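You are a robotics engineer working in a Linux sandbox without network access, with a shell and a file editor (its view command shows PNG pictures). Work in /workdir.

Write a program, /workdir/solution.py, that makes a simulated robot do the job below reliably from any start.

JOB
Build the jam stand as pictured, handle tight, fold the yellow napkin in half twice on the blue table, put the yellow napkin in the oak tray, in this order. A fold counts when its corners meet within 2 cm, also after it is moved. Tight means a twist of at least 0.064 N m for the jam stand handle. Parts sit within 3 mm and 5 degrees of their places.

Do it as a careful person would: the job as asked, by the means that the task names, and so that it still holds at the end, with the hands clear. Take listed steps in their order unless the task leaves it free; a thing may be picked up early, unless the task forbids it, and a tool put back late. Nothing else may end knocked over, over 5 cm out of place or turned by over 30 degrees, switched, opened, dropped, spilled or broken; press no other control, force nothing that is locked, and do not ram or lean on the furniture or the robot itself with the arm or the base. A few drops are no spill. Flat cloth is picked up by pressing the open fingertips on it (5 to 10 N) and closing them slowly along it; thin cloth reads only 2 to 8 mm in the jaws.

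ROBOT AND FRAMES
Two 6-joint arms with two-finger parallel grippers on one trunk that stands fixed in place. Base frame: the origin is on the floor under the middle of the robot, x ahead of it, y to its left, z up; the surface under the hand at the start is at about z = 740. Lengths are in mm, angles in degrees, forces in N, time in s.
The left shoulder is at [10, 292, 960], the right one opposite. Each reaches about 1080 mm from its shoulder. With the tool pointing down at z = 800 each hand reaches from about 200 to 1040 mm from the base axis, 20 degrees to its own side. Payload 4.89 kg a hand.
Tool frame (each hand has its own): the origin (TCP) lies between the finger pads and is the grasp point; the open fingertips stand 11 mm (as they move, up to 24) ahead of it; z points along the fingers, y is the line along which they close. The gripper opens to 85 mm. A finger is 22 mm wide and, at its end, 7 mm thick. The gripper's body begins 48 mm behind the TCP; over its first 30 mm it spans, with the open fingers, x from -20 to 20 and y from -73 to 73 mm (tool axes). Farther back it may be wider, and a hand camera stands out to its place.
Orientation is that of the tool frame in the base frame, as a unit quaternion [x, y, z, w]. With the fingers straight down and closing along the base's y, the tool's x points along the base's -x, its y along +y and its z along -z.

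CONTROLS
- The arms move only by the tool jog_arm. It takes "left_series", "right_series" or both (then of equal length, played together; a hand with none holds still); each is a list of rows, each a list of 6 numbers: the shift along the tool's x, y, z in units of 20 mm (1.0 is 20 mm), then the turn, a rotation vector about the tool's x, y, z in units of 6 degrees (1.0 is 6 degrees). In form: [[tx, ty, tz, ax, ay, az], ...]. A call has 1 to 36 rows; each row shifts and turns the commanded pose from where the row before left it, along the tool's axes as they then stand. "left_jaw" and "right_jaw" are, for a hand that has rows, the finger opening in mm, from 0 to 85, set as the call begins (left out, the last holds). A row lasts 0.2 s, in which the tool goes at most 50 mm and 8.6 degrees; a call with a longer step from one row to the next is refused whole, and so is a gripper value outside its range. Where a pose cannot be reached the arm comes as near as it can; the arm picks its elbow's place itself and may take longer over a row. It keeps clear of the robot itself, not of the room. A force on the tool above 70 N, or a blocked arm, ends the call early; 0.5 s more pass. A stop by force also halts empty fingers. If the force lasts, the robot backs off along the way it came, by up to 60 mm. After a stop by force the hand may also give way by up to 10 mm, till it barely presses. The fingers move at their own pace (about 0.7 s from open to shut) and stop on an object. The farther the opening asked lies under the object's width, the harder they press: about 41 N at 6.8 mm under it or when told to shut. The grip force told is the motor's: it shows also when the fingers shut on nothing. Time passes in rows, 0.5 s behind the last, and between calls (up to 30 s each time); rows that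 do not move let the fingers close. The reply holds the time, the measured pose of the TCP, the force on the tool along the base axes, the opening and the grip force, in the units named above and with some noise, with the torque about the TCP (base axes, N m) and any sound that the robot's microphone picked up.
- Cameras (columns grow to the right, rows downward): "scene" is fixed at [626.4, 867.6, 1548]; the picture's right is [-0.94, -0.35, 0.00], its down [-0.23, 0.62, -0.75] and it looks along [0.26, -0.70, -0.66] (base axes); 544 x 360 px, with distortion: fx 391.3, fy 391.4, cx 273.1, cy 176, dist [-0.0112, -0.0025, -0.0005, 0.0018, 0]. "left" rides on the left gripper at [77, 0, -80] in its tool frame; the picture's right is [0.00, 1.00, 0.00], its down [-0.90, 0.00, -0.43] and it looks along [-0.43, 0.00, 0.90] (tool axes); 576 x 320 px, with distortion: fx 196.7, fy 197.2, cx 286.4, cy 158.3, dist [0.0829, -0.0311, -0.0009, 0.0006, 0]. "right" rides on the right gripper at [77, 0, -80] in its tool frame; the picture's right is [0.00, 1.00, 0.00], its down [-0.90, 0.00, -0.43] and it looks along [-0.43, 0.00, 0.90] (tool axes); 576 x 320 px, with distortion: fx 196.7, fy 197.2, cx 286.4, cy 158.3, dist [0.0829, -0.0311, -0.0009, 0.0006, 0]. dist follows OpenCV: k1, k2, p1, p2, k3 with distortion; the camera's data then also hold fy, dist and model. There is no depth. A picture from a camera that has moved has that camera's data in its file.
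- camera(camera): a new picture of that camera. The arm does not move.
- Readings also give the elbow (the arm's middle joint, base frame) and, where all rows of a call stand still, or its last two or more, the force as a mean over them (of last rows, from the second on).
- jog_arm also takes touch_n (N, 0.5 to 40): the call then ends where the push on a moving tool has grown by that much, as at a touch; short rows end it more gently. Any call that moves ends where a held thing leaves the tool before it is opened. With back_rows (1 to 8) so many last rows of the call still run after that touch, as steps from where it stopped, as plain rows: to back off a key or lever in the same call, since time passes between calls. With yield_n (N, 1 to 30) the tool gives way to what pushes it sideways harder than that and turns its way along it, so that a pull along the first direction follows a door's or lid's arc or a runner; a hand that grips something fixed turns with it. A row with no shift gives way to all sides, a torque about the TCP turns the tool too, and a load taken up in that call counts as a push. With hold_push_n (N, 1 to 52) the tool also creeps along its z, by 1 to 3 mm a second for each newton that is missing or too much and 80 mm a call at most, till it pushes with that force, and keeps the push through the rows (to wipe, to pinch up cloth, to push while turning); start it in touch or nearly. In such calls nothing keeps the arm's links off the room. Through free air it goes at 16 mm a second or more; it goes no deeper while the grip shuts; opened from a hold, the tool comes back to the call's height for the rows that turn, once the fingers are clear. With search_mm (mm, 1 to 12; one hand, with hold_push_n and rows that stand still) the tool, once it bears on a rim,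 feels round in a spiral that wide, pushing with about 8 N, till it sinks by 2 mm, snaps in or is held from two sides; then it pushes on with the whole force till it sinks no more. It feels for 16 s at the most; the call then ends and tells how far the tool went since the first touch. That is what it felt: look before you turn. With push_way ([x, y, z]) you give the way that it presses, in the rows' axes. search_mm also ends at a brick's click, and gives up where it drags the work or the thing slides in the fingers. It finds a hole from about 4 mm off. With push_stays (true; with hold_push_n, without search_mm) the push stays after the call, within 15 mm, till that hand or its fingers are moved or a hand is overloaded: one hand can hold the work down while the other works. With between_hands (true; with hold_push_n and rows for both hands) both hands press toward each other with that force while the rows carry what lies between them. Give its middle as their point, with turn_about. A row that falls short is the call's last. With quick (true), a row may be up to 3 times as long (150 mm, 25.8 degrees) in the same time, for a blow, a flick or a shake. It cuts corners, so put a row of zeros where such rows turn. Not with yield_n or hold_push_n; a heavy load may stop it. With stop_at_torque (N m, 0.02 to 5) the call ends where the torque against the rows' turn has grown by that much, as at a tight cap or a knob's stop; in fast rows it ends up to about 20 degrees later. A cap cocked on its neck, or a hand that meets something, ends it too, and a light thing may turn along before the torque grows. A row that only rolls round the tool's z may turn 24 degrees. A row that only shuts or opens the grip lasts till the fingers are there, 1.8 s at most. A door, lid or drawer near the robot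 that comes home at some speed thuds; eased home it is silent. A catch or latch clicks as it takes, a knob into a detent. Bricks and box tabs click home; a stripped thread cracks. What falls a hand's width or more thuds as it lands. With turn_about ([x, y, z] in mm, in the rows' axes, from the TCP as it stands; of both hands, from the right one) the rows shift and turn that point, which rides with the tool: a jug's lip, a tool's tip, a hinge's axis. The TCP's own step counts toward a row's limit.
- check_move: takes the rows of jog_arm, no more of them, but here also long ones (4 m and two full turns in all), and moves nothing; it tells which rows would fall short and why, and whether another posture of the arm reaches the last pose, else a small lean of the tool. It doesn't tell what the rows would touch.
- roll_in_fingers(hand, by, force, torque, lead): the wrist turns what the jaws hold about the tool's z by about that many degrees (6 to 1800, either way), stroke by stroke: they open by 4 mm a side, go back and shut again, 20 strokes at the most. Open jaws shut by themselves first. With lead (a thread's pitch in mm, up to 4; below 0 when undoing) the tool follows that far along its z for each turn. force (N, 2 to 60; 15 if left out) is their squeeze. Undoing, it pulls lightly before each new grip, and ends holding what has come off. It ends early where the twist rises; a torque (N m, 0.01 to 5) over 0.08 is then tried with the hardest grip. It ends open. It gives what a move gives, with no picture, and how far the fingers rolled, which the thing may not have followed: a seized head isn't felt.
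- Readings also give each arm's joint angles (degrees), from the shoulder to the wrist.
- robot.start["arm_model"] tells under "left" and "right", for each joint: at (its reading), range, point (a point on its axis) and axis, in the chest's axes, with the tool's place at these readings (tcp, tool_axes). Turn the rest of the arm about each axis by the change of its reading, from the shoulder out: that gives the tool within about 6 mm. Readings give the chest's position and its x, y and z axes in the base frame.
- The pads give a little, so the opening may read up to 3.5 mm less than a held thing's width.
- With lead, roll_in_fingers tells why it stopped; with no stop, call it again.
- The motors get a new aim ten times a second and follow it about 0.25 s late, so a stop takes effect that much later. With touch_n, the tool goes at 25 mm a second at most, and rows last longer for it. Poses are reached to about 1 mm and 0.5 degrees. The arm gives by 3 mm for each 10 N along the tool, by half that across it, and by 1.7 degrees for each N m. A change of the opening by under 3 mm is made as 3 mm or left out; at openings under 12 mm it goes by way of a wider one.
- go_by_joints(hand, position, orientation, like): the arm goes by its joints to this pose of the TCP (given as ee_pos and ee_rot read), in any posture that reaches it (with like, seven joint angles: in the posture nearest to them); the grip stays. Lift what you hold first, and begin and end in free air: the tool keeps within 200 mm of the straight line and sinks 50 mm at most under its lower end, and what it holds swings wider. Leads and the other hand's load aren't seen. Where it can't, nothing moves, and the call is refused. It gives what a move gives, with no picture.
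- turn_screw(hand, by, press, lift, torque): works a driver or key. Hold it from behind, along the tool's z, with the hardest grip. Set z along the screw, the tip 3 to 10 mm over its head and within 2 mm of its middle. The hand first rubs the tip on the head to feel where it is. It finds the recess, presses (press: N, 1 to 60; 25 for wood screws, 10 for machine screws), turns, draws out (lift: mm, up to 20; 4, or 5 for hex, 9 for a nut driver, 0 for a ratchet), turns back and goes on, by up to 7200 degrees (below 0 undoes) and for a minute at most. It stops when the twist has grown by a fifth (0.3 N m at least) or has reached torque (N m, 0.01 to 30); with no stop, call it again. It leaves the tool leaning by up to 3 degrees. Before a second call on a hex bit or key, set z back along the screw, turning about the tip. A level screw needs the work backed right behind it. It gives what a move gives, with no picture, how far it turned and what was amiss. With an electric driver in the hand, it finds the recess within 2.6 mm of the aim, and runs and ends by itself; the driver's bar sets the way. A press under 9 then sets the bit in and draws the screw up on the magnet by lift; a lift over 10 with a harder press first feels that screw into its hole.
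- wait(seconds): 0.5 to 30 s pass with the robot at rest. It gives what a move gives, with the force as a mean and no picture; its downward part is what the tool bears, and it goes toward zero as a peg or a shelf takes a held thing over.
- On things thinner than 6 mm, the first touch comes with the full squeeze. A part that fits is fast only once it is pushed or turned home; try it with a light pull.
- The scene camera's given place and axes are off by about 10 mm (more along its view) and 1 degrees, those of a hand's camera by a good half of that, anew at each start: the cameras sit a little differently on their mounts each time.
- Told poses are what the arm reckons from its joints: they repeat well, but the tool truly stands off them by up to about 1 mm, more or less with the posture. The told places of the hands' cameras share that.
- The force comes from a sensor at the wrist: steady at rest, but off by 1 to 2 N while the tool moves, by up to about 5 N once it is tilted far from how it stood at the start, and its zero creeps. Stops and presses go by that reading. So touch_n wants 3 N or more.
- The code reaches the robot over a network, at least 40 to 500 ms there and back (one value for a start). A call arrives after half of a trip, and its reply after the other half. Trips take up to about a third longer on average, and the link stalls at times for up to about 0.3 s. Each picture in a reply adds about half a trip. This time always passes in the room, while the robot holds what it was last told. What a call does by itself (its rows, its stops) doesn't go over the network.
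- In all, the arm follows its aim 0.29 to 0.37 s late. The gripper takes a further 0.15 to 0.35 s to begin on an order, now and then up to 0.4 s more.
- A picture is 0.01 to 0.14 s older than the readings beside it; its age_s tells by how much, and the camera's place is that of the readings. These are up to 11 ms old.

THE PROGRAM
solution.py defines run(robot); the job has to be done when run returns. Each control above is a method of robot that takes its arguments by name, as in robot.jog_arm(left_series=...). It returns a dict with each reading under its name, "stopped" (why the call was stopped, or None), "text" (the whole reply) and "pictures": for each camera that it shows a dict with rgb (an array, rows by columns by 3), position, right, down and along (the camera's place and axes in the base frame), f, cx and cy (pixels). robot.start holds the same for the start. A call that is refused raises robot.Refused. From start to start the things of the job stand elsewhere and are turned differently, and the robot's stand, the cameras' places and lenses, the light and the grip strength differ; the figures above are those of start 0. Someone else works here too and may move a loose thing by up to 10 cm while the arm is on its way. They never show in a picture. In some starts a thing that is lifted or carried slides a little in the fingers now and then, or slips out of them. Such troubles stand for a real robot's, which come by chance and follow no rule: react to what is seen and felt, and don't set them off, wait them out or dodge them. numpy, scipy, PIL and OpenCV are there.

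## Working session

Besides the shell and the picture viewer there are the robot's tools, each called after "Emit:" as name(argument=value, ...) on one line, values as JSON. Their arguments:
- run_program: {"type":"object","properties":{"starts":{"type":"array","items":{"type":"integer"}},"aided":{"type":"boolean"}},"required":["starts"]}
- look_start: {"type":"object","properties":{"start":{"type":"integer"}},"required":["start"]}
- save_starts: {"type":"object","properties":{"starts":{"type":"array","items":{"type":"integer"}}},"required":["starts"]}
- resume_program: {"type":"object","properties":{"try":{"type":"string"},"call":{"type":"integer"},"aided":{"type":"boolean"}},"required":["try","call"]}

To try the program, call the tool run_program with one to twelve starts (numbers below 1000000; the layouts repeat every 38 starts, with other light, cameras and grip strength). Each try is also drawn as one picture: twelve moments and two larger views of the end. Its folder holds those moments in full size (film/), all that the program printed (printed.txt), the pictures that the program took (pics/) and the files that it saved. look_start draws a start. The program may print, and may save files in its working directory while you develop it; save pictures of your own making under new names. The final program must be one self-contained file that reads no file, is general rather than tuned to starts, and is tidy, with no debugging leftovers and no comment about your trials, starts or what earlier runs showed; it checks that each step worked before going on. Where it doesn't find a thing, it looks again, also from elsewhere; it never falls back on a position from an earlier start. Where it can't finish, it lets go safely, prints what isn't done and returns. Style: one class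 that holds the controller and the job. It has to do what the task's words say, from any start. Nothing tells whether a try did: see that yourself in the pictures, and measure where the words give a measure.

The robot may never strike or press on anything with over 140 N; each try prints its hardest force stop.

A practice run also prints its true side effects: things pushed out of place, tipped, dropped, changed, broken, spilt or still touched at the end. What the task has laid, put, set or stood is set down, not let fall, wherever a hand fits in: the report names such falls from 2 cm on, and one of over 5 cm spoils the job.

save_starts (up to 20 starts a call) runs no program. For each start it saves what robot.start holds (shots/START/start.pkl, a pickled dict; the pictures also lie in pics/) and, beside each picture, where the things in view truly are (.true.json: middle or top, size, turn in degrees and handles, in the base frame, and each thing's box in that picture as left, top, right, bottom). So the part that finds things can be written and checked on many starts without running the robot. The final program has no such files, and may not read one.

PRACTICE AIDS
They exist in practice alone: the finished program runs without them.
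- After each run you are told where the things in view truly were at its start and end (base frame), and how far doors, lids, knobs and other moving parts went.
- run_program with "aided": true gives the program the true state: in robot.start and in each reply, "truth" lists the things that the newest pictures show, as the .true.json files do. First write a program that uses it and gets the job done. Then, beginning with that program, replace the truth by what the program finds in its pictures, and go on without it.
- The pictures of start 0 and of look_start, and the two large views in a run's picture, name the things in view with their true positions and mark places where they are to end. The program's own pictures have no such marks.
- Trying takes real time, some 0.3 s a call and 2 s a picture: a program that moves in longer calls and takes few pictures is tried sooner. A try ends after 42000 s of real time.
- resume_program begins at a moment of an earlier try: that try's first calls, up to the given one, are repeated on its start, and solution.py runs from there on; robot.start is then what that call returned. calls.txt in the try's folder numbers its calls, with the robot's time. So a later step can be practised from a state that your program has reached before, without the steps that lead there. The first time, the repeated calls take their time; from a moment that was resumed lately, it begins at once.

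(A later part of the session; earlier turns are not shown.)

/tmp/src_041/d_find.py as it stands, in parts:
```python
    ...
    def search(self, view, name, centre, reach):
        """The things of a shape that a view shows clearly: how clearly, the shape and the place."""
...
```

View /tmp/r0.png

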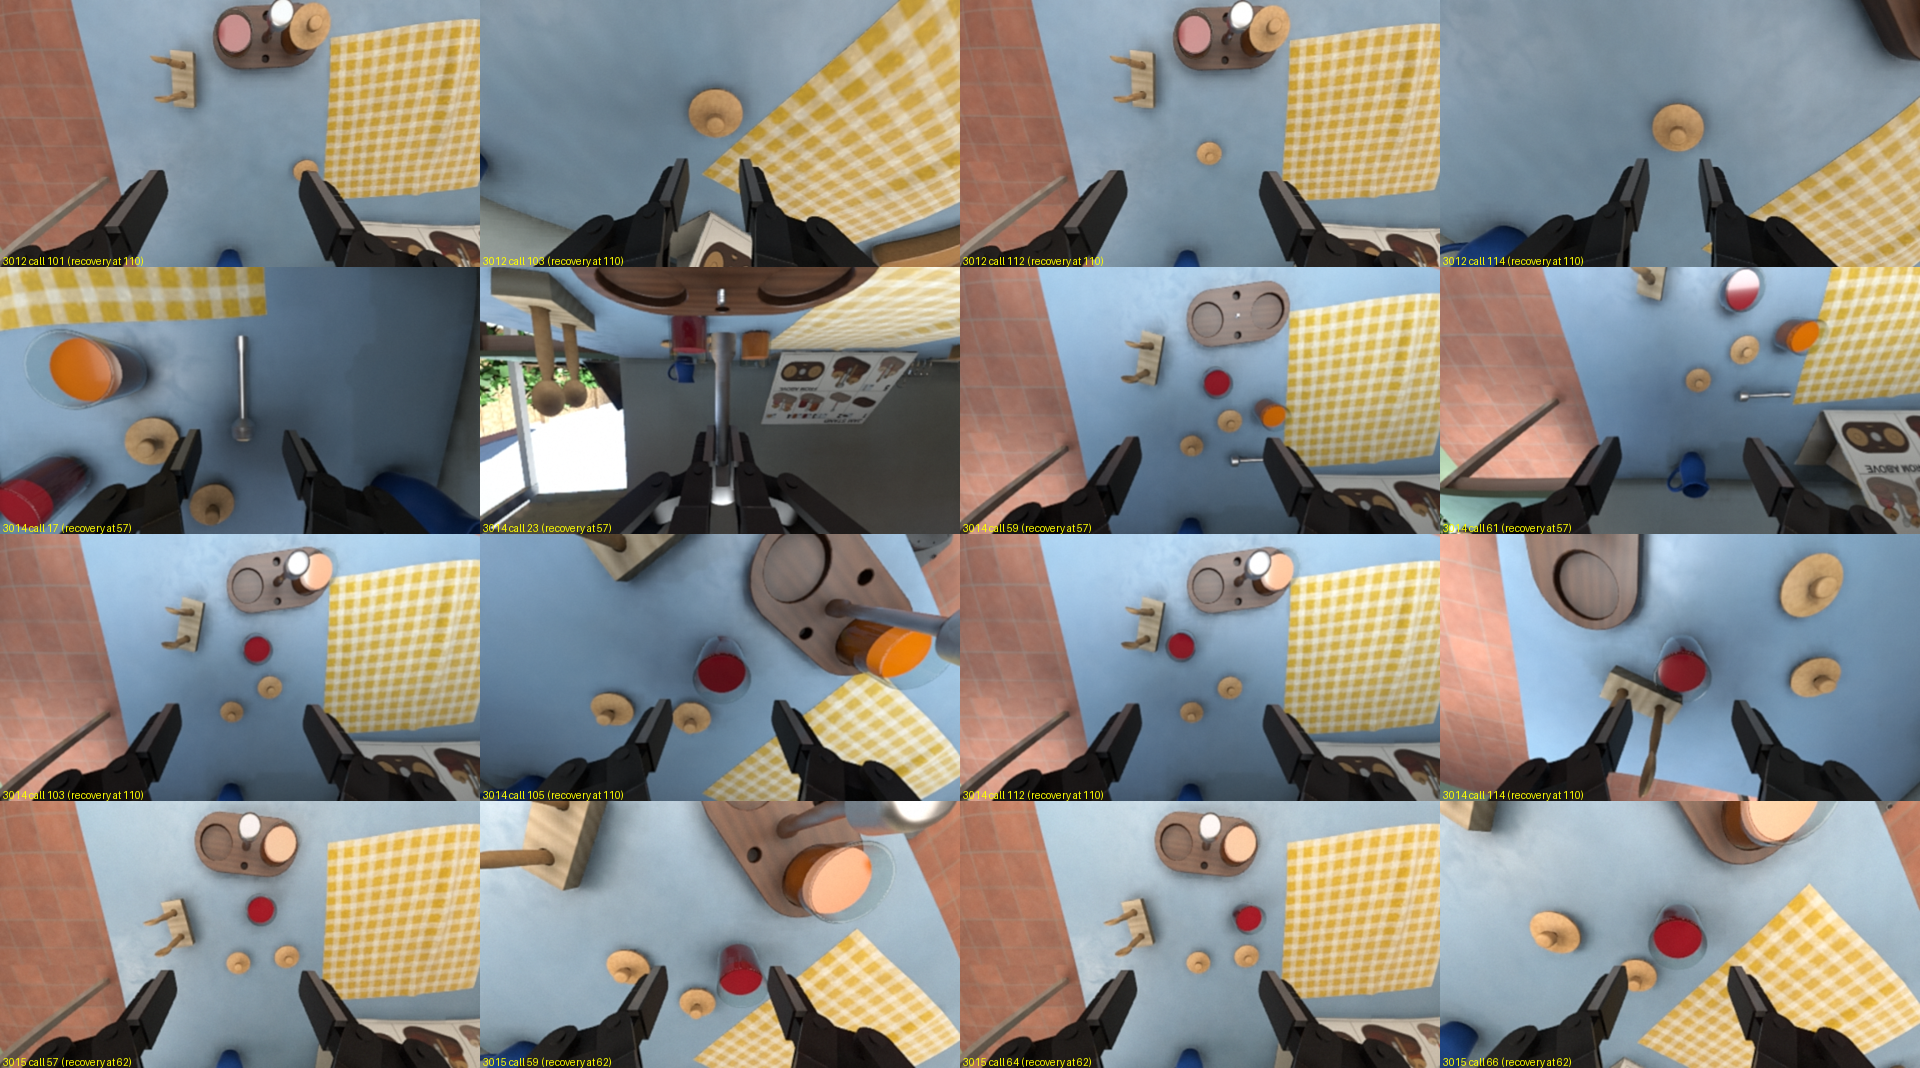

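View /tmp/r1.png

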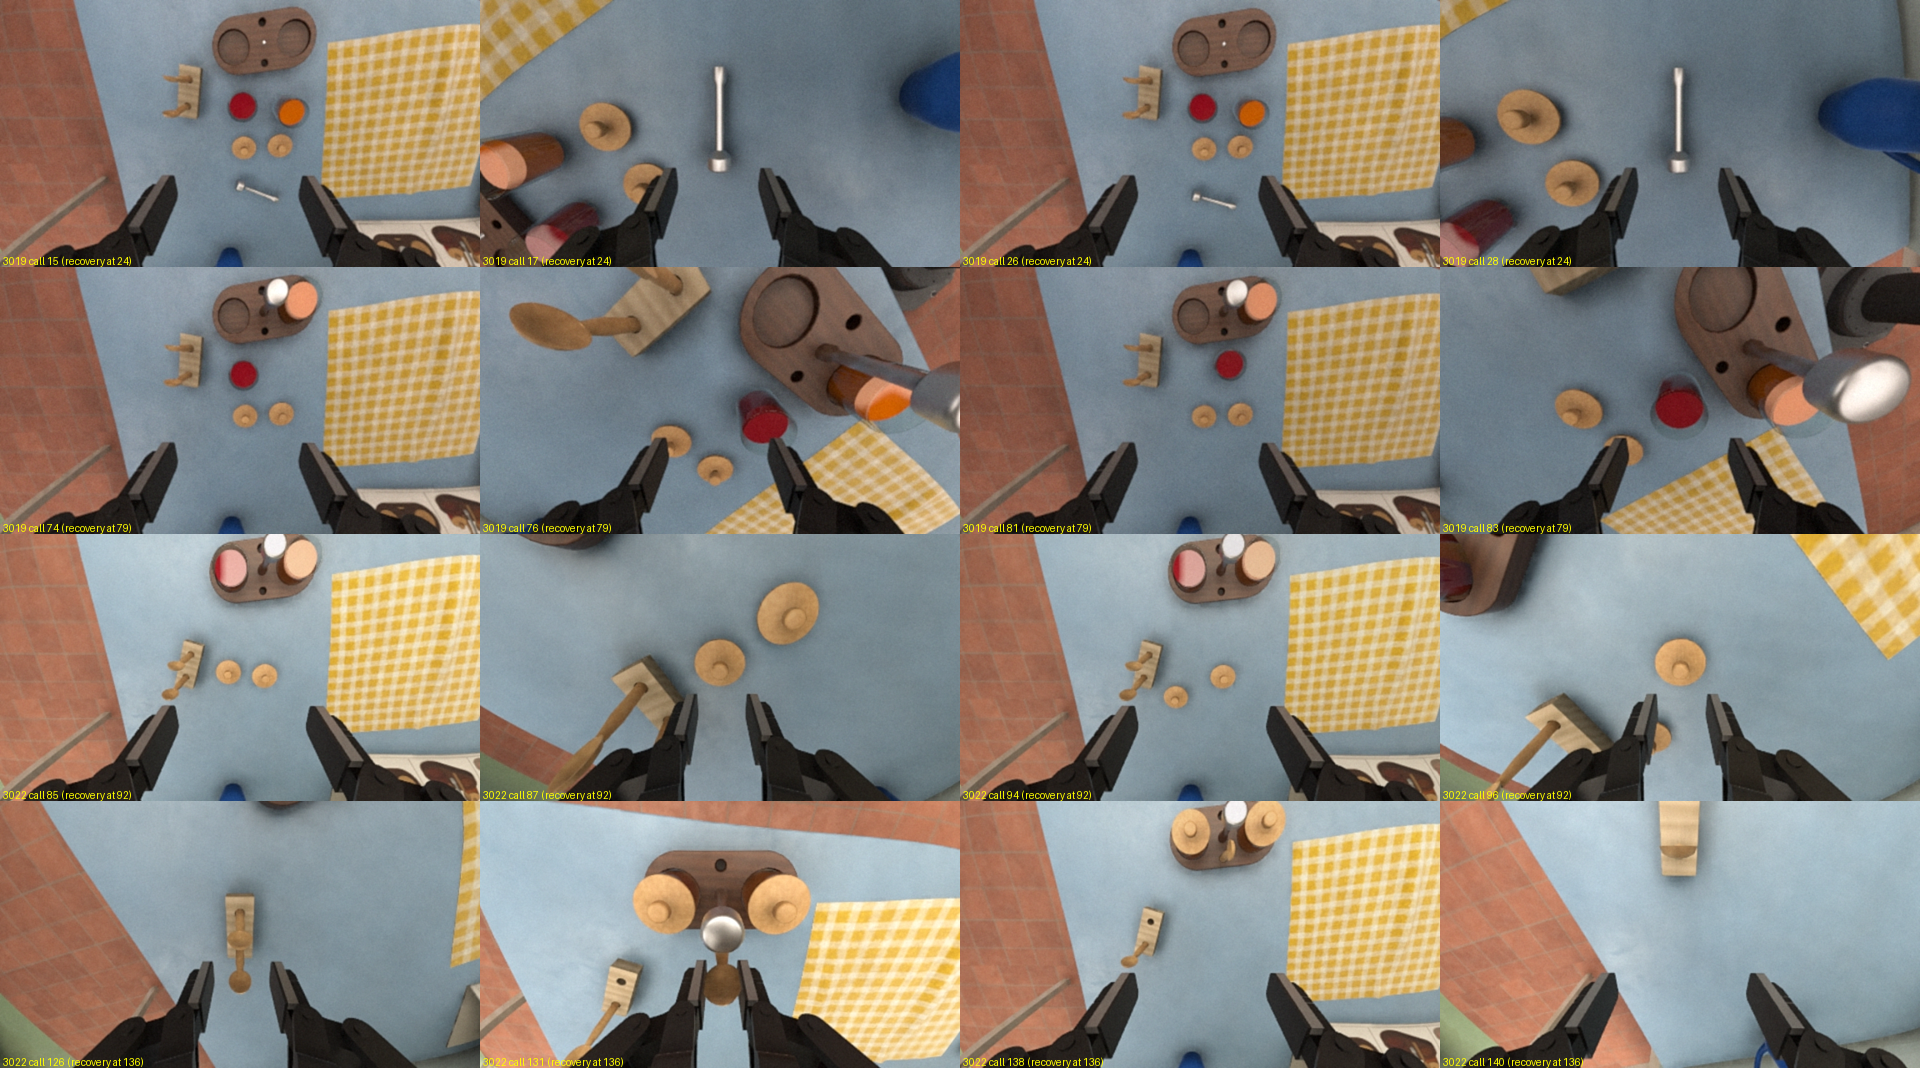

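```bash
cd /workdir; for f in runs/03[13489]_*/log.txt; do python - "$f" <<'E'
import sys,re
L=open(sys.argv[1]).read().split('\n')
for i,l in enumerate(L):
    if l.startswith('HITCH') and ('left the tool' in l or 'slipped' in l):
        mv=[x for x in L[:i] if re.match(r'\d+ [RL] ',x)]
        g=[x for x in mv if ' grip<' in x][-1]
        print(sys.argv[1][5:18], 'gripped w',re.search(r' w (\S+ \S+)',g).group(1),'|', ' || '.join(re.sub(r' F \[.*?\]','',x)[:105] for x in mv[-2:]))
E
done; grep -B6 "HITCH.*left the tool" runs/039_start2033/log.txt | cut -c1-200
```

```text
033_start2011 gripped w 23.6 37.9 | 136 R 390.3 take_standing<fit_part [874.7, -435.6, 874.5] w 23.6 37.9   || 137 R 397.8 travel<bring<fit_part [655.5, -273.0, 890.9] w 12.8 0.0 stopped in row 27 (right hand): the h
034_start2016 gripped w 23.6 40.8 | 145 R 396.7 take_standing<fit_part [808.8, -424.0, 874.9] w 23.6 40.6   || 146 R 402.3 travel<bring<fit_part [646.9, -276.6, 1006.3] w 12.8 0.0 stopped in row 18 (right hand): the 
034_start2017 gripped w 56.2 35.5 | 64 R 219.2 take_standing<fit_part [804.1, -327.9, 818.9] w 56.2 34.9   || 65 R 220.9 travel<bring<fit_part [778.8, -341.1, 842.7] w 45.2 0.0 stopped in row 5 (right hand): the hel
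034_start2017 gripped w 55.8 36.4 | 77 R 249.1 take_standing<fit_part [814.2, -333.9, 818.9] w 55.8 35.4   || 78 R 251.7 travel<bring<fit_part [743.3, -359.8, 843.5] w 45.2 0.0 stopped in row 10 (right hand): the he
034_start2021 gripped w 9.7 34.3 | 21 R 51.3 take_lying<stand_handle [994.8, -261.4, 815.4] w 9.7 34.6   || 22 R 53.3 travel<bring<stand_handle [962.3, -234.7, 842.5] w 0.0 25.4 stopped in row 5 (right hand): the 
034_start2022 gripped w 17.6 36.2 | 102 R 304.8 take_standing<fit_part [942.9, -408.2, 801.1] w 17.6 35.7   || 103 R 308.9 travel<bring<fit_part [812.5, -399.6, 933.3] w 6.4 0.1 stopped in row 12 (right hand): the he
038_start3009 gripped w 55.6 44.1 | 55 R 198.3 grip<take_standing<fit_part [867.0, -184.7, 797.4] w 55.6 44.1   || 56 R 200.3 take_standing<fit_part [866.8, -184.9, 821.2] w 44.7 0.1 stopped in row 4 (right hand): the he
039_start2033 gripped w 23.6 36.1 | 156 R 419.6 find_base_again<bring<fit_part [644.9, -306.6, 1000.1] w 23.6 36.3   || 157 R 422.0 travel<find_base_again<bring [721.1, -308.3, 1015.9] w 12.2 0.0 stopped in row 9 (right hand)
INJECT spoon [-7  0  0] [ 684.1 -309.1  740.    -4.3]
154 R 418.0 travel<bring<fit_part [644.8, -306.9, 889.0] F [0.06, 0.02, 0.99] w 23.6 35.9  
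155 LOOK right confirm<bring<fit_part
   FIT base [ 678.2 -306.6  740.    -4.4] moved [ 1.1  1.9 -0.  -0.1] sight 0.47 match 0.00 
156 R 419.6 find_base_again<bring<fit_part [644.9, -306.6, 1000.1] F [-0.1, 0.1, 0.6] w 23.6 36.3  
157 R 422.0 travel<find_base_again<bring [721.1, -308.3, 1015.9] F [-0.6, 0.0, 0.5] w 12.2 0.0 stopped in row 9 (right hand): the held thing left the tool; the commanded pose is now the measured one [
HITCH Hitch('stopped in row 9 (right hand): the held thing left the tool; the commanded pose is now the measured one')
```

```bash
cd /workdir; wc -l solution.py; ls; cat dev/build.sh; md5sum solution.py; ls src
```

```text
1333 solution.py
__pycache__
dev
pics
runs
shots
solution.py
src
start0
view
#!/bin/bash
cd /workdir
if [ "$1" = final ]; then cat src/*.py > solution.py; else cat src/[a-y]_*.py dev/probe.py > solution.py; fi
python -m py_compile solution.py && wc -l solution.py
466109f76f2111a0ed6da1c7ee04bd78  solution.py
a_head.py
b_vision.py
c_move.py
d_find.py
e_stand.py
f_napkin.py
g_run.py
z_end.py
```

```bash
cd /workdir; sed -n 1,420p solution.py
```

```text
"""Builds the jam stand, folds the napkin in half twice and lays it in the tray.

Lengths are in mm, angles in degrees, forces in N. The place of a thing is [x, y, z, yaw],
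with z at its foot. The pose of a hand is (position of the TCP, rotation matrix).
"""
from contextlib import suppress
from types import SimpleNamespace

import cv2
import numpy as np
from scipy.ndimage import gaussian_filter, gaussian_filter1d
from scipy.optimize import least_squares
from scipy.spatial.transform import Rotation, Slerp

TABLE = 740.0
UP = np.array([0.0, 0.0, 1.0])
DOWN = np.diag([-1.0, 1.0, -1.0])
CAMERA = np.array([77.0, 0.0, -80.0])
CAMERA_AXES = np.array([[0.0, 1.0, 0.0], [-0.9, 0.0, -0.43], [-0.43, 0.0, 0.9]])
HANDS = ('left', 'right')
SIDE = {'left': 1, 'right': -1}
STILL = [0.0] * 6
# How far the arm gives: for each N along the tool's axes, and for each N m.
GIVE, TWIST_GIVE = (0.15, 0.15, 0.3), 1.7


def turn_by(vector):
    return Rotation.from_rotvec(vector, degrees=True).as_matrix()


def spin(axis, angle):
    return turn_by(unit(axis) * angle)


def rx(angle):
    return spin((1, 0, 0), angle)


def ry(angle):
    return spin((0, 1, 0), angle)


def rz(angle):
    return spin((0, 0, 1), angle)


def unit(vector):
    return np.asarray(vector, float) / np.linalg.norm(vector, axis=-1, keepdims=True)


def apart(a, b):
    """Level distance between two points or places."""
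    return np.hypot(a[0] - b[0], a[1] - b[1])


def askew(R, S):
    """Angle between two turns."""
    return np.degrees(Rotation.from_matrix(R.T @ S).magnitude())


def wrap(angle, period):
    return (angle + period / 2) % period - period / 2


def shifted(place, offset):
    """The place that lies at an offset in the axes of another one."""
    return np.r_[place[:3] + rz(place[3]) @ offset, place[3]]


def solid(*levels, straight=(0, 0)):
    """Corners of a convex body from (height, radius) levels, round or with straight sides."""
    return np.array([rz(90 * quarter + angle)[:, 0] * radius + (x * straight[0] / 2, y * straight[1] / 2, height)
                     for height, radius in levels
                     for quarter, (x, y) in enumerate(((1, 1), (-1, 1), (-1, -1), (1, -1)))
                     for angle in range(0, 91, 10)])


def shape(bodies, colour, contrast, level, period=0, face=None):
    """A thing to look for: its convex bodies, its colour, the contrast that shows its outline best, the
    height of its widest part, its symmetry in yaw and, if only one face stands out, the bodies of that face."""
    return SimpleNamespace(bodies=bodies, colour=colour, contrast=contrast, level=level, period=period,
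                           face=face or bodies)


def lying(middle, slope, height, grip, width, pitch):
    """How a part lies: where its middle is from its foot, the slope and the height of its axis. And how it is
    taken to be stood up: how far from its foot, its width there, and the angle between it and the fingers."""
    return SimpleNamespace(middle=middle, slope=slope, height=height, grip=grip, width=width, pitch=pitch)


def laid(bodies, name):
    """The bodies of a part that lies along x, with its middle at the origin and its foot toward -x."""
    part = LYING[name]
    return [(body - part.middle * UP) @ ry(90 - part.slope).T + part.height * UP for body in bodies]


# The parts and their number. The base is long in y, the spoon block in x.
PARTS = {'base': 1, 'block': 1, 'handle': 1, 'marmalade': 1, 'raspberry': 1, 'lid': 2, 'spoon': 2}
BASE_TOP, RECESS_FLOOR, HOLE_FLOOR, STUD, THREAD = 22, 13, 6, 9, 3
RECESS_AT, HOLE_AT, BLOCK_HOLE_AT, POT_HEIGHT, LID_PLUG, KNOB_AT = 53, 32, 26, 60, 6, 111
HANDLE = [solid((0, 8), (11, 8), (18, 5)), solid((18, 5), (93, 5)), solid((93, 5), (99, 14), (112, 14), (116, 9))]
OVAL = solid(*[(99 - 17 * np.cos(angle), 12.2 * np.sin(angle)) for angle in np.linspace(0, np.pi, 9)])
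SPOON = [solid((0, 4.5), (45, 6), (64, 5.8), (84, 3.7)), np.c_[0.6 * np.maximum(OVAL[:, 0], 0) - 3.6, OVAL[:, 1:]]]
POT, JAM = [solid((0, 28), (POT_HEIGHT, 28))], [solid((4, 24), (44, 24))]
LID = [solid((LID_PLUG, 28), (9, 28)), solid((0, 9), (27, 9), (29, 6))]

# The seats of the parts, those of the base in the order of the leaflet, and how deep they are.
SEATS = {'base': [('handle', (0, 0, BASE_TOP)),
                  ('marmalade', (0, RECESS_AT, RECESS_FLOOR)),
                  ('raspberry', (0, -RECESS_AT, RECESS_FLOOR)),
                  ('lid', (0, RECESS_AT, RECESS_FLOOR + POT_HEIGHT - LID_PLUG)),
                  ('lid', (0, -RECESS_AT, RECESS_FLOOR + POT_HEIGHT - LID_PLUG)),
                  ('spoon', (HOLE_AT, 0, HOLE_FLOOR)),
                  ('spoon', (-HOLE_AT, 0, HOLE_FLOOR))],
         'block': [('spoon', (-BLOCK_HOLE_AT, 0, HOLE_FLOOR)),
                   ('spoon', (BLOCK_HOLE_AT, 0, HOLE_FLOOR))]}
DEPTHS = {'handle': STUD - THREAD, 'marmalade': BASE_TOP - RECESS_FLOOR, 'raspberry': BASE_TOP - RECESS_FLOOR,
          'lid': LID_PLUG, 'spoon': BASE_TOP - HOLE_FLOOR}

# How standing parts are taken: height of the grip, opening before it, width in the jaws.
GRIPS = {'marmalade': (57, 72, 56), 'raspberry': (57, 72, 56), 'lid': (39, 35, 17.6), 'spoon': (106, 40, 23.7)}
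LYING = {'handle': lying(58, 3.4, 11.3, 70, 9.7, 72), 'spoon': lying(58, 0, 6, 60, 11.7, 72),
         'marmalade': lying(24, 0, 28, 38, 56, 45), 'raspberry': lying(24, 0, 28, 38, 56, 45)}

SHAPES = {
    'base': shape([solid((2, 45), (4, 47), (19, 47), (BASE_TOP, 45), straight=(0, 92))], 'walnut', 'dark', 22, 180),
    'block': shape([solid((0, 1), (22, 1), straight=(98, 38))], 'ash', 'tint', 22, 180),
    'handle': shape(HANDLE, 'steel', 'odd', 112),
    'marmalade': shape(POT, 'marmalade', 'red glow', 44, face=[solid((44, 24))]),
    'raspberry': shape(POT, 'raspberry', 'red glow', 44, face=[solid((44, 24))]),
    'lid': shape(LID, 'beech', 'glow', 9),
    'spoon': shape(SPOON, 'beech', 'glow', 99, 180),
    'lying handle': shape(laid(HANDLE, 'handle'), 'steel', 'odd', 11, 360),
    'lying marmalade': shape(laid(POT, 'marmalade'), 'marmalade', 'red', 28, 360, laid(JAM, 'marmalade')),
    'lying raspberry': shape(laid(POT, 'raspberry'), 'raspberry', 'red', 28, 360, laid(JAM, 'raspberry')),
    'lying spoon': shape(laid(SPOON, 'spoon'), 'beech', 'tint', 6, 360),
    'tray': shape([solid((0, 18), (35, 22), straight=(216, 216))], 'oak', 'tint', 35, 90),
}
# The shapes in which each part may be found loose on the table.
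FORMS = {part: [part] * (part not in ('handle', 'spoon')) + ['lying ' + part] * (part in LYING) for part in PARTS}

# The napkin is pinched with this opening, so far inside its hem, which takes up so much of its length.
PINCH, PINCH_INSET, GATHER = 42, 9, 16
# Its corners are laid so far over the table's edge. There all layers are taken, so far from the hem and from the table.
OVERHANG, INSET, EDGE_GAP = 16, 15, 2.5

# Spots of the table over which the right hand looks for the parts.
LOOKOUTS = [(745, -340), (900, -400), (720, -500), (900, -200), (680, -200), (780, -40)]


class Job:
    """The controller of both arms and the job that they do."""

    class Hitch(Exception):
        """A step did not go as it should."""

    def __init__(self, robot):
        self.robot = robot
        self.reply = robot.start
        self.aim = {hand: self.pose(hand) for hand in HANDS}
        self.idle_wrench = {hand: self.wrench(hand) for hand in HANDS}
        self.mounting = {hand: np.zeros(6) for hand in HANDS}
        self.blue = {}
        self.loose = {form: [] for forms in FORMS.values() for form in forms}
        self.riders = {'base': [], 'block': list(SEATS['block'])}
        self.held = None
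        self.tight = False
        self.napkin = None
        self.table_edge = None
        self.crest = None

    # ---- Seeing ----

    def look(self, hand):
        return self.make_view(hand, self.robot.camera(camera=hand)['pictures'][hand])

    def make_view(self, hand, picture):
        """A picture with its camera, the pixels not hidden by the fingers and its colour classes."""
        view = SimpleNamespace(
            rgb=picture['rgb'].astype(np.float32), lens=picture['dist'],
            focal=np.array([picture['f'], picture['fy']]), centre=np.array([picture['cx'], picture['cy']]),
            told=(np.array(picture['position']), np.array([picture[k] for k in ('right', 'down', 'along')]).T))
        self.mount(view, self.mounting[hand])
        view.free = ~self.cover(view, self.fingers(hand))
        self.classify(hand, view)
        return view

    def fingers(self, hand):
        """Convex bodies round the fingers of a hand as they now stand."""
        p, R = self.pose(hand)
        half, tip = self.width(hand) / 2, self.tip(self.width(hand))
        pad = [(14, half - 3, tip + 4), (14, half + 12, tip + 4), (16, half - 4, tip - 45), (16, half + 22, tip - 45)]
        links = [(18, half - 4, tip - 38), (18, half + 26, tip - 30), (22, 0, -52), (22, half + 42, -42)]
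        return [p + np.array([(edge * x, side * y, z) for x, y, z in corners for edge in (1, -1)]) @ R.T
                for corners in (pad, links) for side in (1, -1)]

    def classify(self, hand, view):
        """Sorts the pixels by their colour against that of the blue table, allowing for red lost by overexposure."""
        smooth = cv2.GaussianBlur(view.rgb, (0, 0), 0.7)
        logs, clipped = np.log(smooth + 8), smooth > 248
        tones = np.dstack([logs[..., 0] - logs[..., 2], logs[..., 0] - logs[..., 1], logs.mean(2)])
        view.blank = clipped[..., 0] & clipped[..., 2]
        if hand not in self.blue:
            found, seen = self.sample(view, tones, self.grid(view.eye, 450, TABLE, 8), view.free & ~clipped[..., 2])
            found = found[seen & (found[..., 0] > -0.7)]
            self.blue[hand] = np.median(found[found[:, 0] < np.percentile(found[:, 0], 8) + 0.12], 0)
        blue = self.blue[hand]
        warm, red, light = np.moveaxis(tones - blue, 2, 0)
        r, g, b = np.moveaxis((view.rgb + 8) * np.float32(np.exp([-blue[0], blue[1] - blue[0], 0])), 2, 0)
        scale, tint = np.float32(np.exp(blue[2])), np.tanh(np.log(r / b) / 0.6)
        around = (np.float32(cv2.medianBlur(np.uint8(tint * 120 + 128), 61)) - 128) / 120
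        view.contrasts = {'tint': tint, 'odd': np.tanh((tint - around) / 0.22), 'glow': (r - b) / scale,
                          'dark': -b / scale, 'red': np.log(r / g), 'red glow': (r - g) / scale}
        lost = clipped[..., 0] * np.maximum((warm - red) / 0.54 - warm, 0)
        plain, restored = self.colours(warm, red, light), self.colours(warm + lost, red + lost, light)
        view.colours = {name: np.float32(plain[name] | restored[name]) for name in plain}

    @staticmethod
    def colours(warm, red, light):
        """Masks of the materials, from the logs of red over blue, of red over green and of the brightness."""
        return {
            'table': abs(warm) < 0.25,
            'steel': (warm > 0.1) & (warm < 0.36) & (light > -0.6),
            'walnut': (warm > 0.36) & (warm < 1) & (red > 0.52 * warm) & (red < 0.8 * warm) & (light < 0.25),
            'marmalade': ((warm > 1.2) & (red > 0.55) & (red < 0.62 * warm)
                          | (warm > 0.5) & (red > 0.55 * warm) & (red < 0.8 * warm) & (light > 0.05)),
            'raspberry': (warm > 0.3) & (red > 0.82 * warm),
            'beech': (warm > 0.62) & (warm < 1.02) & (abs(red - 0.46 * warm) < 0.045),
            'ash': (warm > 0.42) & (warm < 0.95) & (abs(red - 0.47 * warm) < 0.045),
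            'oak': (warm > 0.72) & (warm < 1.3) & (abs(red - 0.435 * warm) < 0.055),
            'yellow': (warm > 0.8) & (red < 0.16 + 0.2 * warm),
            'cloth': (warm > 0.33) & (red < 0.16 + 0.2 * warm) & (light > -0.6)}

    @staticmethod
    def mount(view, error):
        """Places the camera of a view, given the shift and turn by which it is off its told place."""
        view.eye = view.told[0] + view.told[1] @ error[:3]
        view.axes = view.told[1] @ turn_by(error[3:])

    @staticmethod
    def project(view, points):
        """Pixels of points in the base frame; far outside the picture where they can't be in it."""
        local = (points - view.eye) @ view.axes
        x, y = np.moveaxis(local[..., :2] / np.maximum(local[..., 2:], 1), -1, 0)
        k1, k2, p1, p2, k3 = view.lens
        r = np.minimum(x * x + y * y, 2.8)
        gain = 1 + r * (k1 + r * (k2 + r * k3))
        bent = np.stack([x * gain + 2 * p1 * x * y + p2 * (r + 2 * x * x),
                         y * gain + 2 * p2 * x * y + p1 * (r + 2 * y * y)], -1)
        return np.clip(bent * view.focal + view.centre, -9999, 9999).astype(np.float32)

    def cover(self, view, bodies):
        """The pixels that convex bodies cover."""
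        mask = np.zeros(view.rgb.shape[:2], np.uint8)
        for body in bodies:
            cv2.fillConvexPoly(mask, cv2.convexHull(np.int32(self.project(view, body) * 8)), 1, shift=3)
        return mask > 0

    def sample(self, view, image, points, free=None):
        """Values of an image at a table of points, and which of these are in sight."""
        pixels = self.project(view, points)
        free = view.free if free is None else free
        return (cv2.remap(image, pixels, None, cv2.INTER_LINEAR, borderMode=cv2.BORDER_REPLICATE),
                cv2.remap(np.uint8(free), pixels, None, cv2.INTER_NEAREST) > 0)

    @staticmethod
    def grid(centre, half, z, step):
        steps = np.arange(-half, half + step / 2, step)
        x, y = np.meshgrid(centre[0] + steps, centre[1] + steps, indexing='ij')
        return np.dstack([x, y, np.full_like(x, z)])

    @staticmethod
    def placed(bodies, place):
        return [body @ rz(place[3]).T + place[:3] for body in bodies]

    def outline(self, view, bodies):
        """Points all round the silhouettes of convex bodies, with their outward normals."""
        points, normals = [], []
        for body in bodies:
            local = (body - view.eye) @ view.axes
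            flat = np.float32(local[:, :2] / local[:, 2:] * view.focal)
            hull = cv2.convexHull(flat, returnPoints=False)[:, 0]
            hull = np.r_[hull, hull[0]]
            run = np.r_[0, np.cumsum(np.linalg.norm(np.diff(flat[hull], axis=0), axis=1))]
            stops = np.arange(1, run[-1], max(2, run[-1] / 200))
            before, at, after = (np.transpose([np.interp(stops + d, run, c) for c in body[hull].T]) for d in (-1, 0, 1))
            normal = unit(np.cross(after - before, at - view.eye))
            points.append(at)
            normals.append(normal * np.sign(((at - body.mean(0)) * normal).sum(1))[:, None])
        return np.vstack(points), np.vstack(normals)

    def fit(self, view, name, guess, hidden=(), play=(20, 20, 0, 20), reach=7):
        """Moves a shape onto the edges in a view.

        hidden: bodies that may stand in front of it. play: how far each number of the guess may be off.
        Returns the place, the share of the outline that is in sight, and the share of that on an edge.
        """
        kind, place, grow = SHAPES[name], np.array(guess, float), 0.0
        free = view.free & (cv2.dilate(np.uint8(self.cover(view, hidden)), np.ones((5, 5), np.uint8)) == 0)
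        image = view.contrasts[kind.contrast]
        stiff = 4 / np.maximum(np.r_[np.multiply(play, (1, 1, 1, kind.period > 0)), 1], 1e-3) ** 2
        for span in (reach, reach / 2 + 1, 3, 2.5):
            bodies = self.placed(kind.face, place)
            if ((np.vstack(bodies) - view.eye) @ view.axes[:, 2]).min() < 20:
                return place, 0.0, 0.0
            points, normals = self.outline(view, bodies)
            pixel = np.linalg.norm(points - view.eye, axis=1).mean() / view.focal[0]
            margin, count = 10, int(4 * span / pixel) + 1
            offsets = np.arange(-count - margin, count + margin + 1) * pixel / 4 + grow
            values, seen = self.sample(view, image, points[:, None] + offsets[:, None] * normals[:, None], free)
            outer = self.sample(view, image, (points + 2 * pixel * normals)[None], ~self.cover(view, bodies))[1][0]
            inner = ~outer & self.sample(view, image, points[None], np.ones_like(free))[1][0]
            seen = seen.all(1) & outer
            sight = seen.sum() / max((~inner).sum(), 1)
            if seen.sum() < 12:
                return place, 0.0, 0.0
            fall = -gaussian_filter1d(values[seen], 3, axis=1, order=1)[:, margin:-margin]
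            best, sharp = fall.argmax(1), fall.max(1)
            real = (best > 0) & (best < 2 * count) & (sharp > max(0.25 * np.median(sharp), 0.006))
            if real.sum() < 10:
                return place, sight, 0.0
            off, normals, arms = offsets[margin + best[real]], normals[seen][real], points[seen][real] - place[:3]
            rates = np.c_[normals, np.radians(np.cross(arms, normals)[:, 2]), np.ones(len(off))]
            weights = np.ones(len(off))
            for k in range(8):
                change = np.linalg.solve(rates.T * weights @ rates + np.diag(stiff),
                                         rates.T * weights @ off - stiff * np.r_[place - guess, 0])
                miss = off - rates @ change
                weights = 1 / (1 + (miss / max(0.4 * pixel, span / 2 ** k)) ** 2)
            place, grow = place + change[:4], np.clip(change[4], -2, 2)
        return place, sight, (abs(miss + change[4] - grow) < max(0.8, 0.8 * pixel)).sum() / seen.sum()

    def candidates(self, view, name, centre, reach, z=TABLE):
        """Rough places, with scores, where a patch of a thing's colour has its form."""
        kind = SHAPES[name]
        size = np.linalg.norm(np.vstack(kind.face)[:, :2], axis=1).max()
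        step = max(2.0, size / 40)
        half = int((size + 12) / step) + 1
        points = self.grid(centre, reach + size, z + kind.level, step)
        own, seen = self.sample(view, view.colours[kind.colour], points)
        seen = np.float32(seen)
        rim = cv2.getStructuringElement(cv2.MORPH_ELLIPSE, (2 * int(max(10 / step, 3)) + 1,) * 2)
        yaws, scores = np.arange(0, max(kind.period, 1), 6), []

        def share(kernel):
            total, count = (cv2.filter2D(image, -1, kernel / kernel.sum(), borderType=cv2.BORDER_CONSTANT)
                            for image in (own * seen, seen))
            return total / np.maximum(count, 0.7)

        for yaw in yaws:
            inside = np.zeros((2 * half + 1,) * 2, np.uint8)
            for body in self.placed(kind.face, np.array([0, 0, 0, yaw])):
                cv2.fillConvexPoly(inside, cv2.convexHull(np.int32((body[:, 1::-1] / step + half) * 8)), 1, shift=3)
            scores.append(share(inside) - share(cv2.dilate(inside, rim) - inside))
        score, turn, found = np.max(scores, 0), yaws[np.argmax(scores, 0)], []
        score[abs(points[..., :2] - centre[:2]).max(2) > reach] = 0
        while score.max() > 0.27 and len(found) < 4:
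            at = np.unravel_index(score.argmax(), score.shape)
            found.append((np.r_[points[at], turn[at]] - [0, 0, kind.level, 0], score[at]))
            score[np.linalg.norm(points - points[at], axis=2) < min(1.5 * size, 60)] = 0
        return found

    def bowl(self, view, due, contrast):
        """The place of a spoon's bowl straight below the camera, or the due place if that is unclear.

        The two ends of its patch give its line, the bulge between them tells its back from its hollow.
        """
        points = self.grid(due, 30, due[2] + SHAPES['spoon'].level, 0.25)
        image = cv2.GaussianBlur(self.sample(view, view.contrasts[contrast], points)[0], (0, 0), 2)
        near = np.linalg.norm(points[..., :2] - due[:2], axis=2) < 14
        peak, found = np.unravel_index((cv2.GaussianBlur(image, (0, 0), 8) * near).argmax(), image.shape), []
        for level in np.linspace(np.percentile(image, 75), image[peak], 30):
            labels = cv2.connectedComponents(np.uint8(image >= level))[1]
            patch = points[labels == labels[peak]][:, :2]
            across, along = (patch @ np.linalg.eigh(np.cov(patch.T, bias=True))[1]).T
            ends = along.min(), along.max()
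            if 21 < np.ptp(along) < 28 and np.ptp(across) < 16:
                a, b = (patch[abs(along - end) < 6].mean(0) for end in ends)
                yaw = due[3] + wrap(np.degrees(np.arctan2(a[0] - b[0], b[1] - a[1])) - due[3], 180)
                bulge = patch.mean(0) - np.mean([patch[abs(along - end) < 3].mean(0) for end in ends], 0)
                found.append(np.r_[(a + b) / 2, due[2], yaw + 180 * (bulge @ rz(yaw)[:2, 0] < -0.25)])
        return found[len(found) // 2] if found else due

    def from_above(self, views, colour, points):
        """For points on a level, the share of the views that see a colour there, and how many see them."""
        votes, count = np.zeros((2,) + points.shape[:2])
        for view in views:
            values, seen = self.sample(view, view.colours[colour], points, view.free & ~view.blank)
            seen &= np.linalg.norm(points - view.eye, axis=2) < 2.2 * (view.eye[2] - points[..., 2])
            votes += values * seen
            count += seen
        return votes / np.maximum(count, 1), count

    def cloth(self, views, centre, z=TABLE + 2):
        """The napkin as it lies: the points that it covers, the rectangle round them, and if it is all in sight."""
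        points = self.grid(centre, 420, z, 1.5)
        share, count = self.from_above(views, 'cloth', points)
        mask = np.uint8((share > 0.5) & (points[..., 0] > (self.table_edge or 0)))
        narrow, wide = (cv2.morphologyEx(mask, cv2.MORPH_CLOSE, np.ones((size, size), np.uint8)) for size in (3, 17))
        mask = narrow | wide & (cv2.dilate(np.uint8(count == 0), np.ones((5, 5), np.uint8)))
        labels = cv2.connectedComponents(cv2.morphologyEx(mask, cv2.MORPH_OPEN, np.ones((5, 5), np.uint8)))[1]
        yellow = np.bincount(labels.ravel(), (self.from_above(views, 'yellow', points)[0] * (labels > 0)).ravel())
        if yellow.max() < 300:
            return None
        mask = labels == yellow.argmax()
        border = (cv2.dilate(np.uint8(mask), np.ones((5, 5), np.uint8)) > 0) & ~mask
        covered = points[mask][:, :2]
        yaws = wrap(cv2.minAreaRect(np.float32(covered))[2], 90) + np.arange(-1, 1, 0.1)
        boxes = [(yaw, *np.percentile(covered @ rz(yaw)[:2, :2], [0.2, 99.8], axis=0)) for yaw in yaws]
        yaw, low, high = min(boxes, key=lambda box: (box[2] - box[1]).sum())
        return SimpleNamespace(points=covered, centre=rz(yaw) @ np.r_[(low + high) / 2, z], yaw=yaw,
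                               size=(high - low) / 0.996, whole=(count[border] > 0).mean() > 0.97)

    def sightings(self, views, centre, z, search):
        """Directions, in each camera's axes, toward patches of the napkin's check that three views or more show."""
        points, half, tops, rows = self.grid(centre, 220, z, 1.0), 20, [], []
        for view in views:
            top, seen = self.sample(view, np.log((view.rgb[..., 2] + 20) / (view.rgb[..., 0] + 20)), points)
            rays = points - view.eye
            seen &= (rays @ view.axes[:, 2]) * np.linalg.norm(rays, axis=2) / -rays[..., 2] < 520
```

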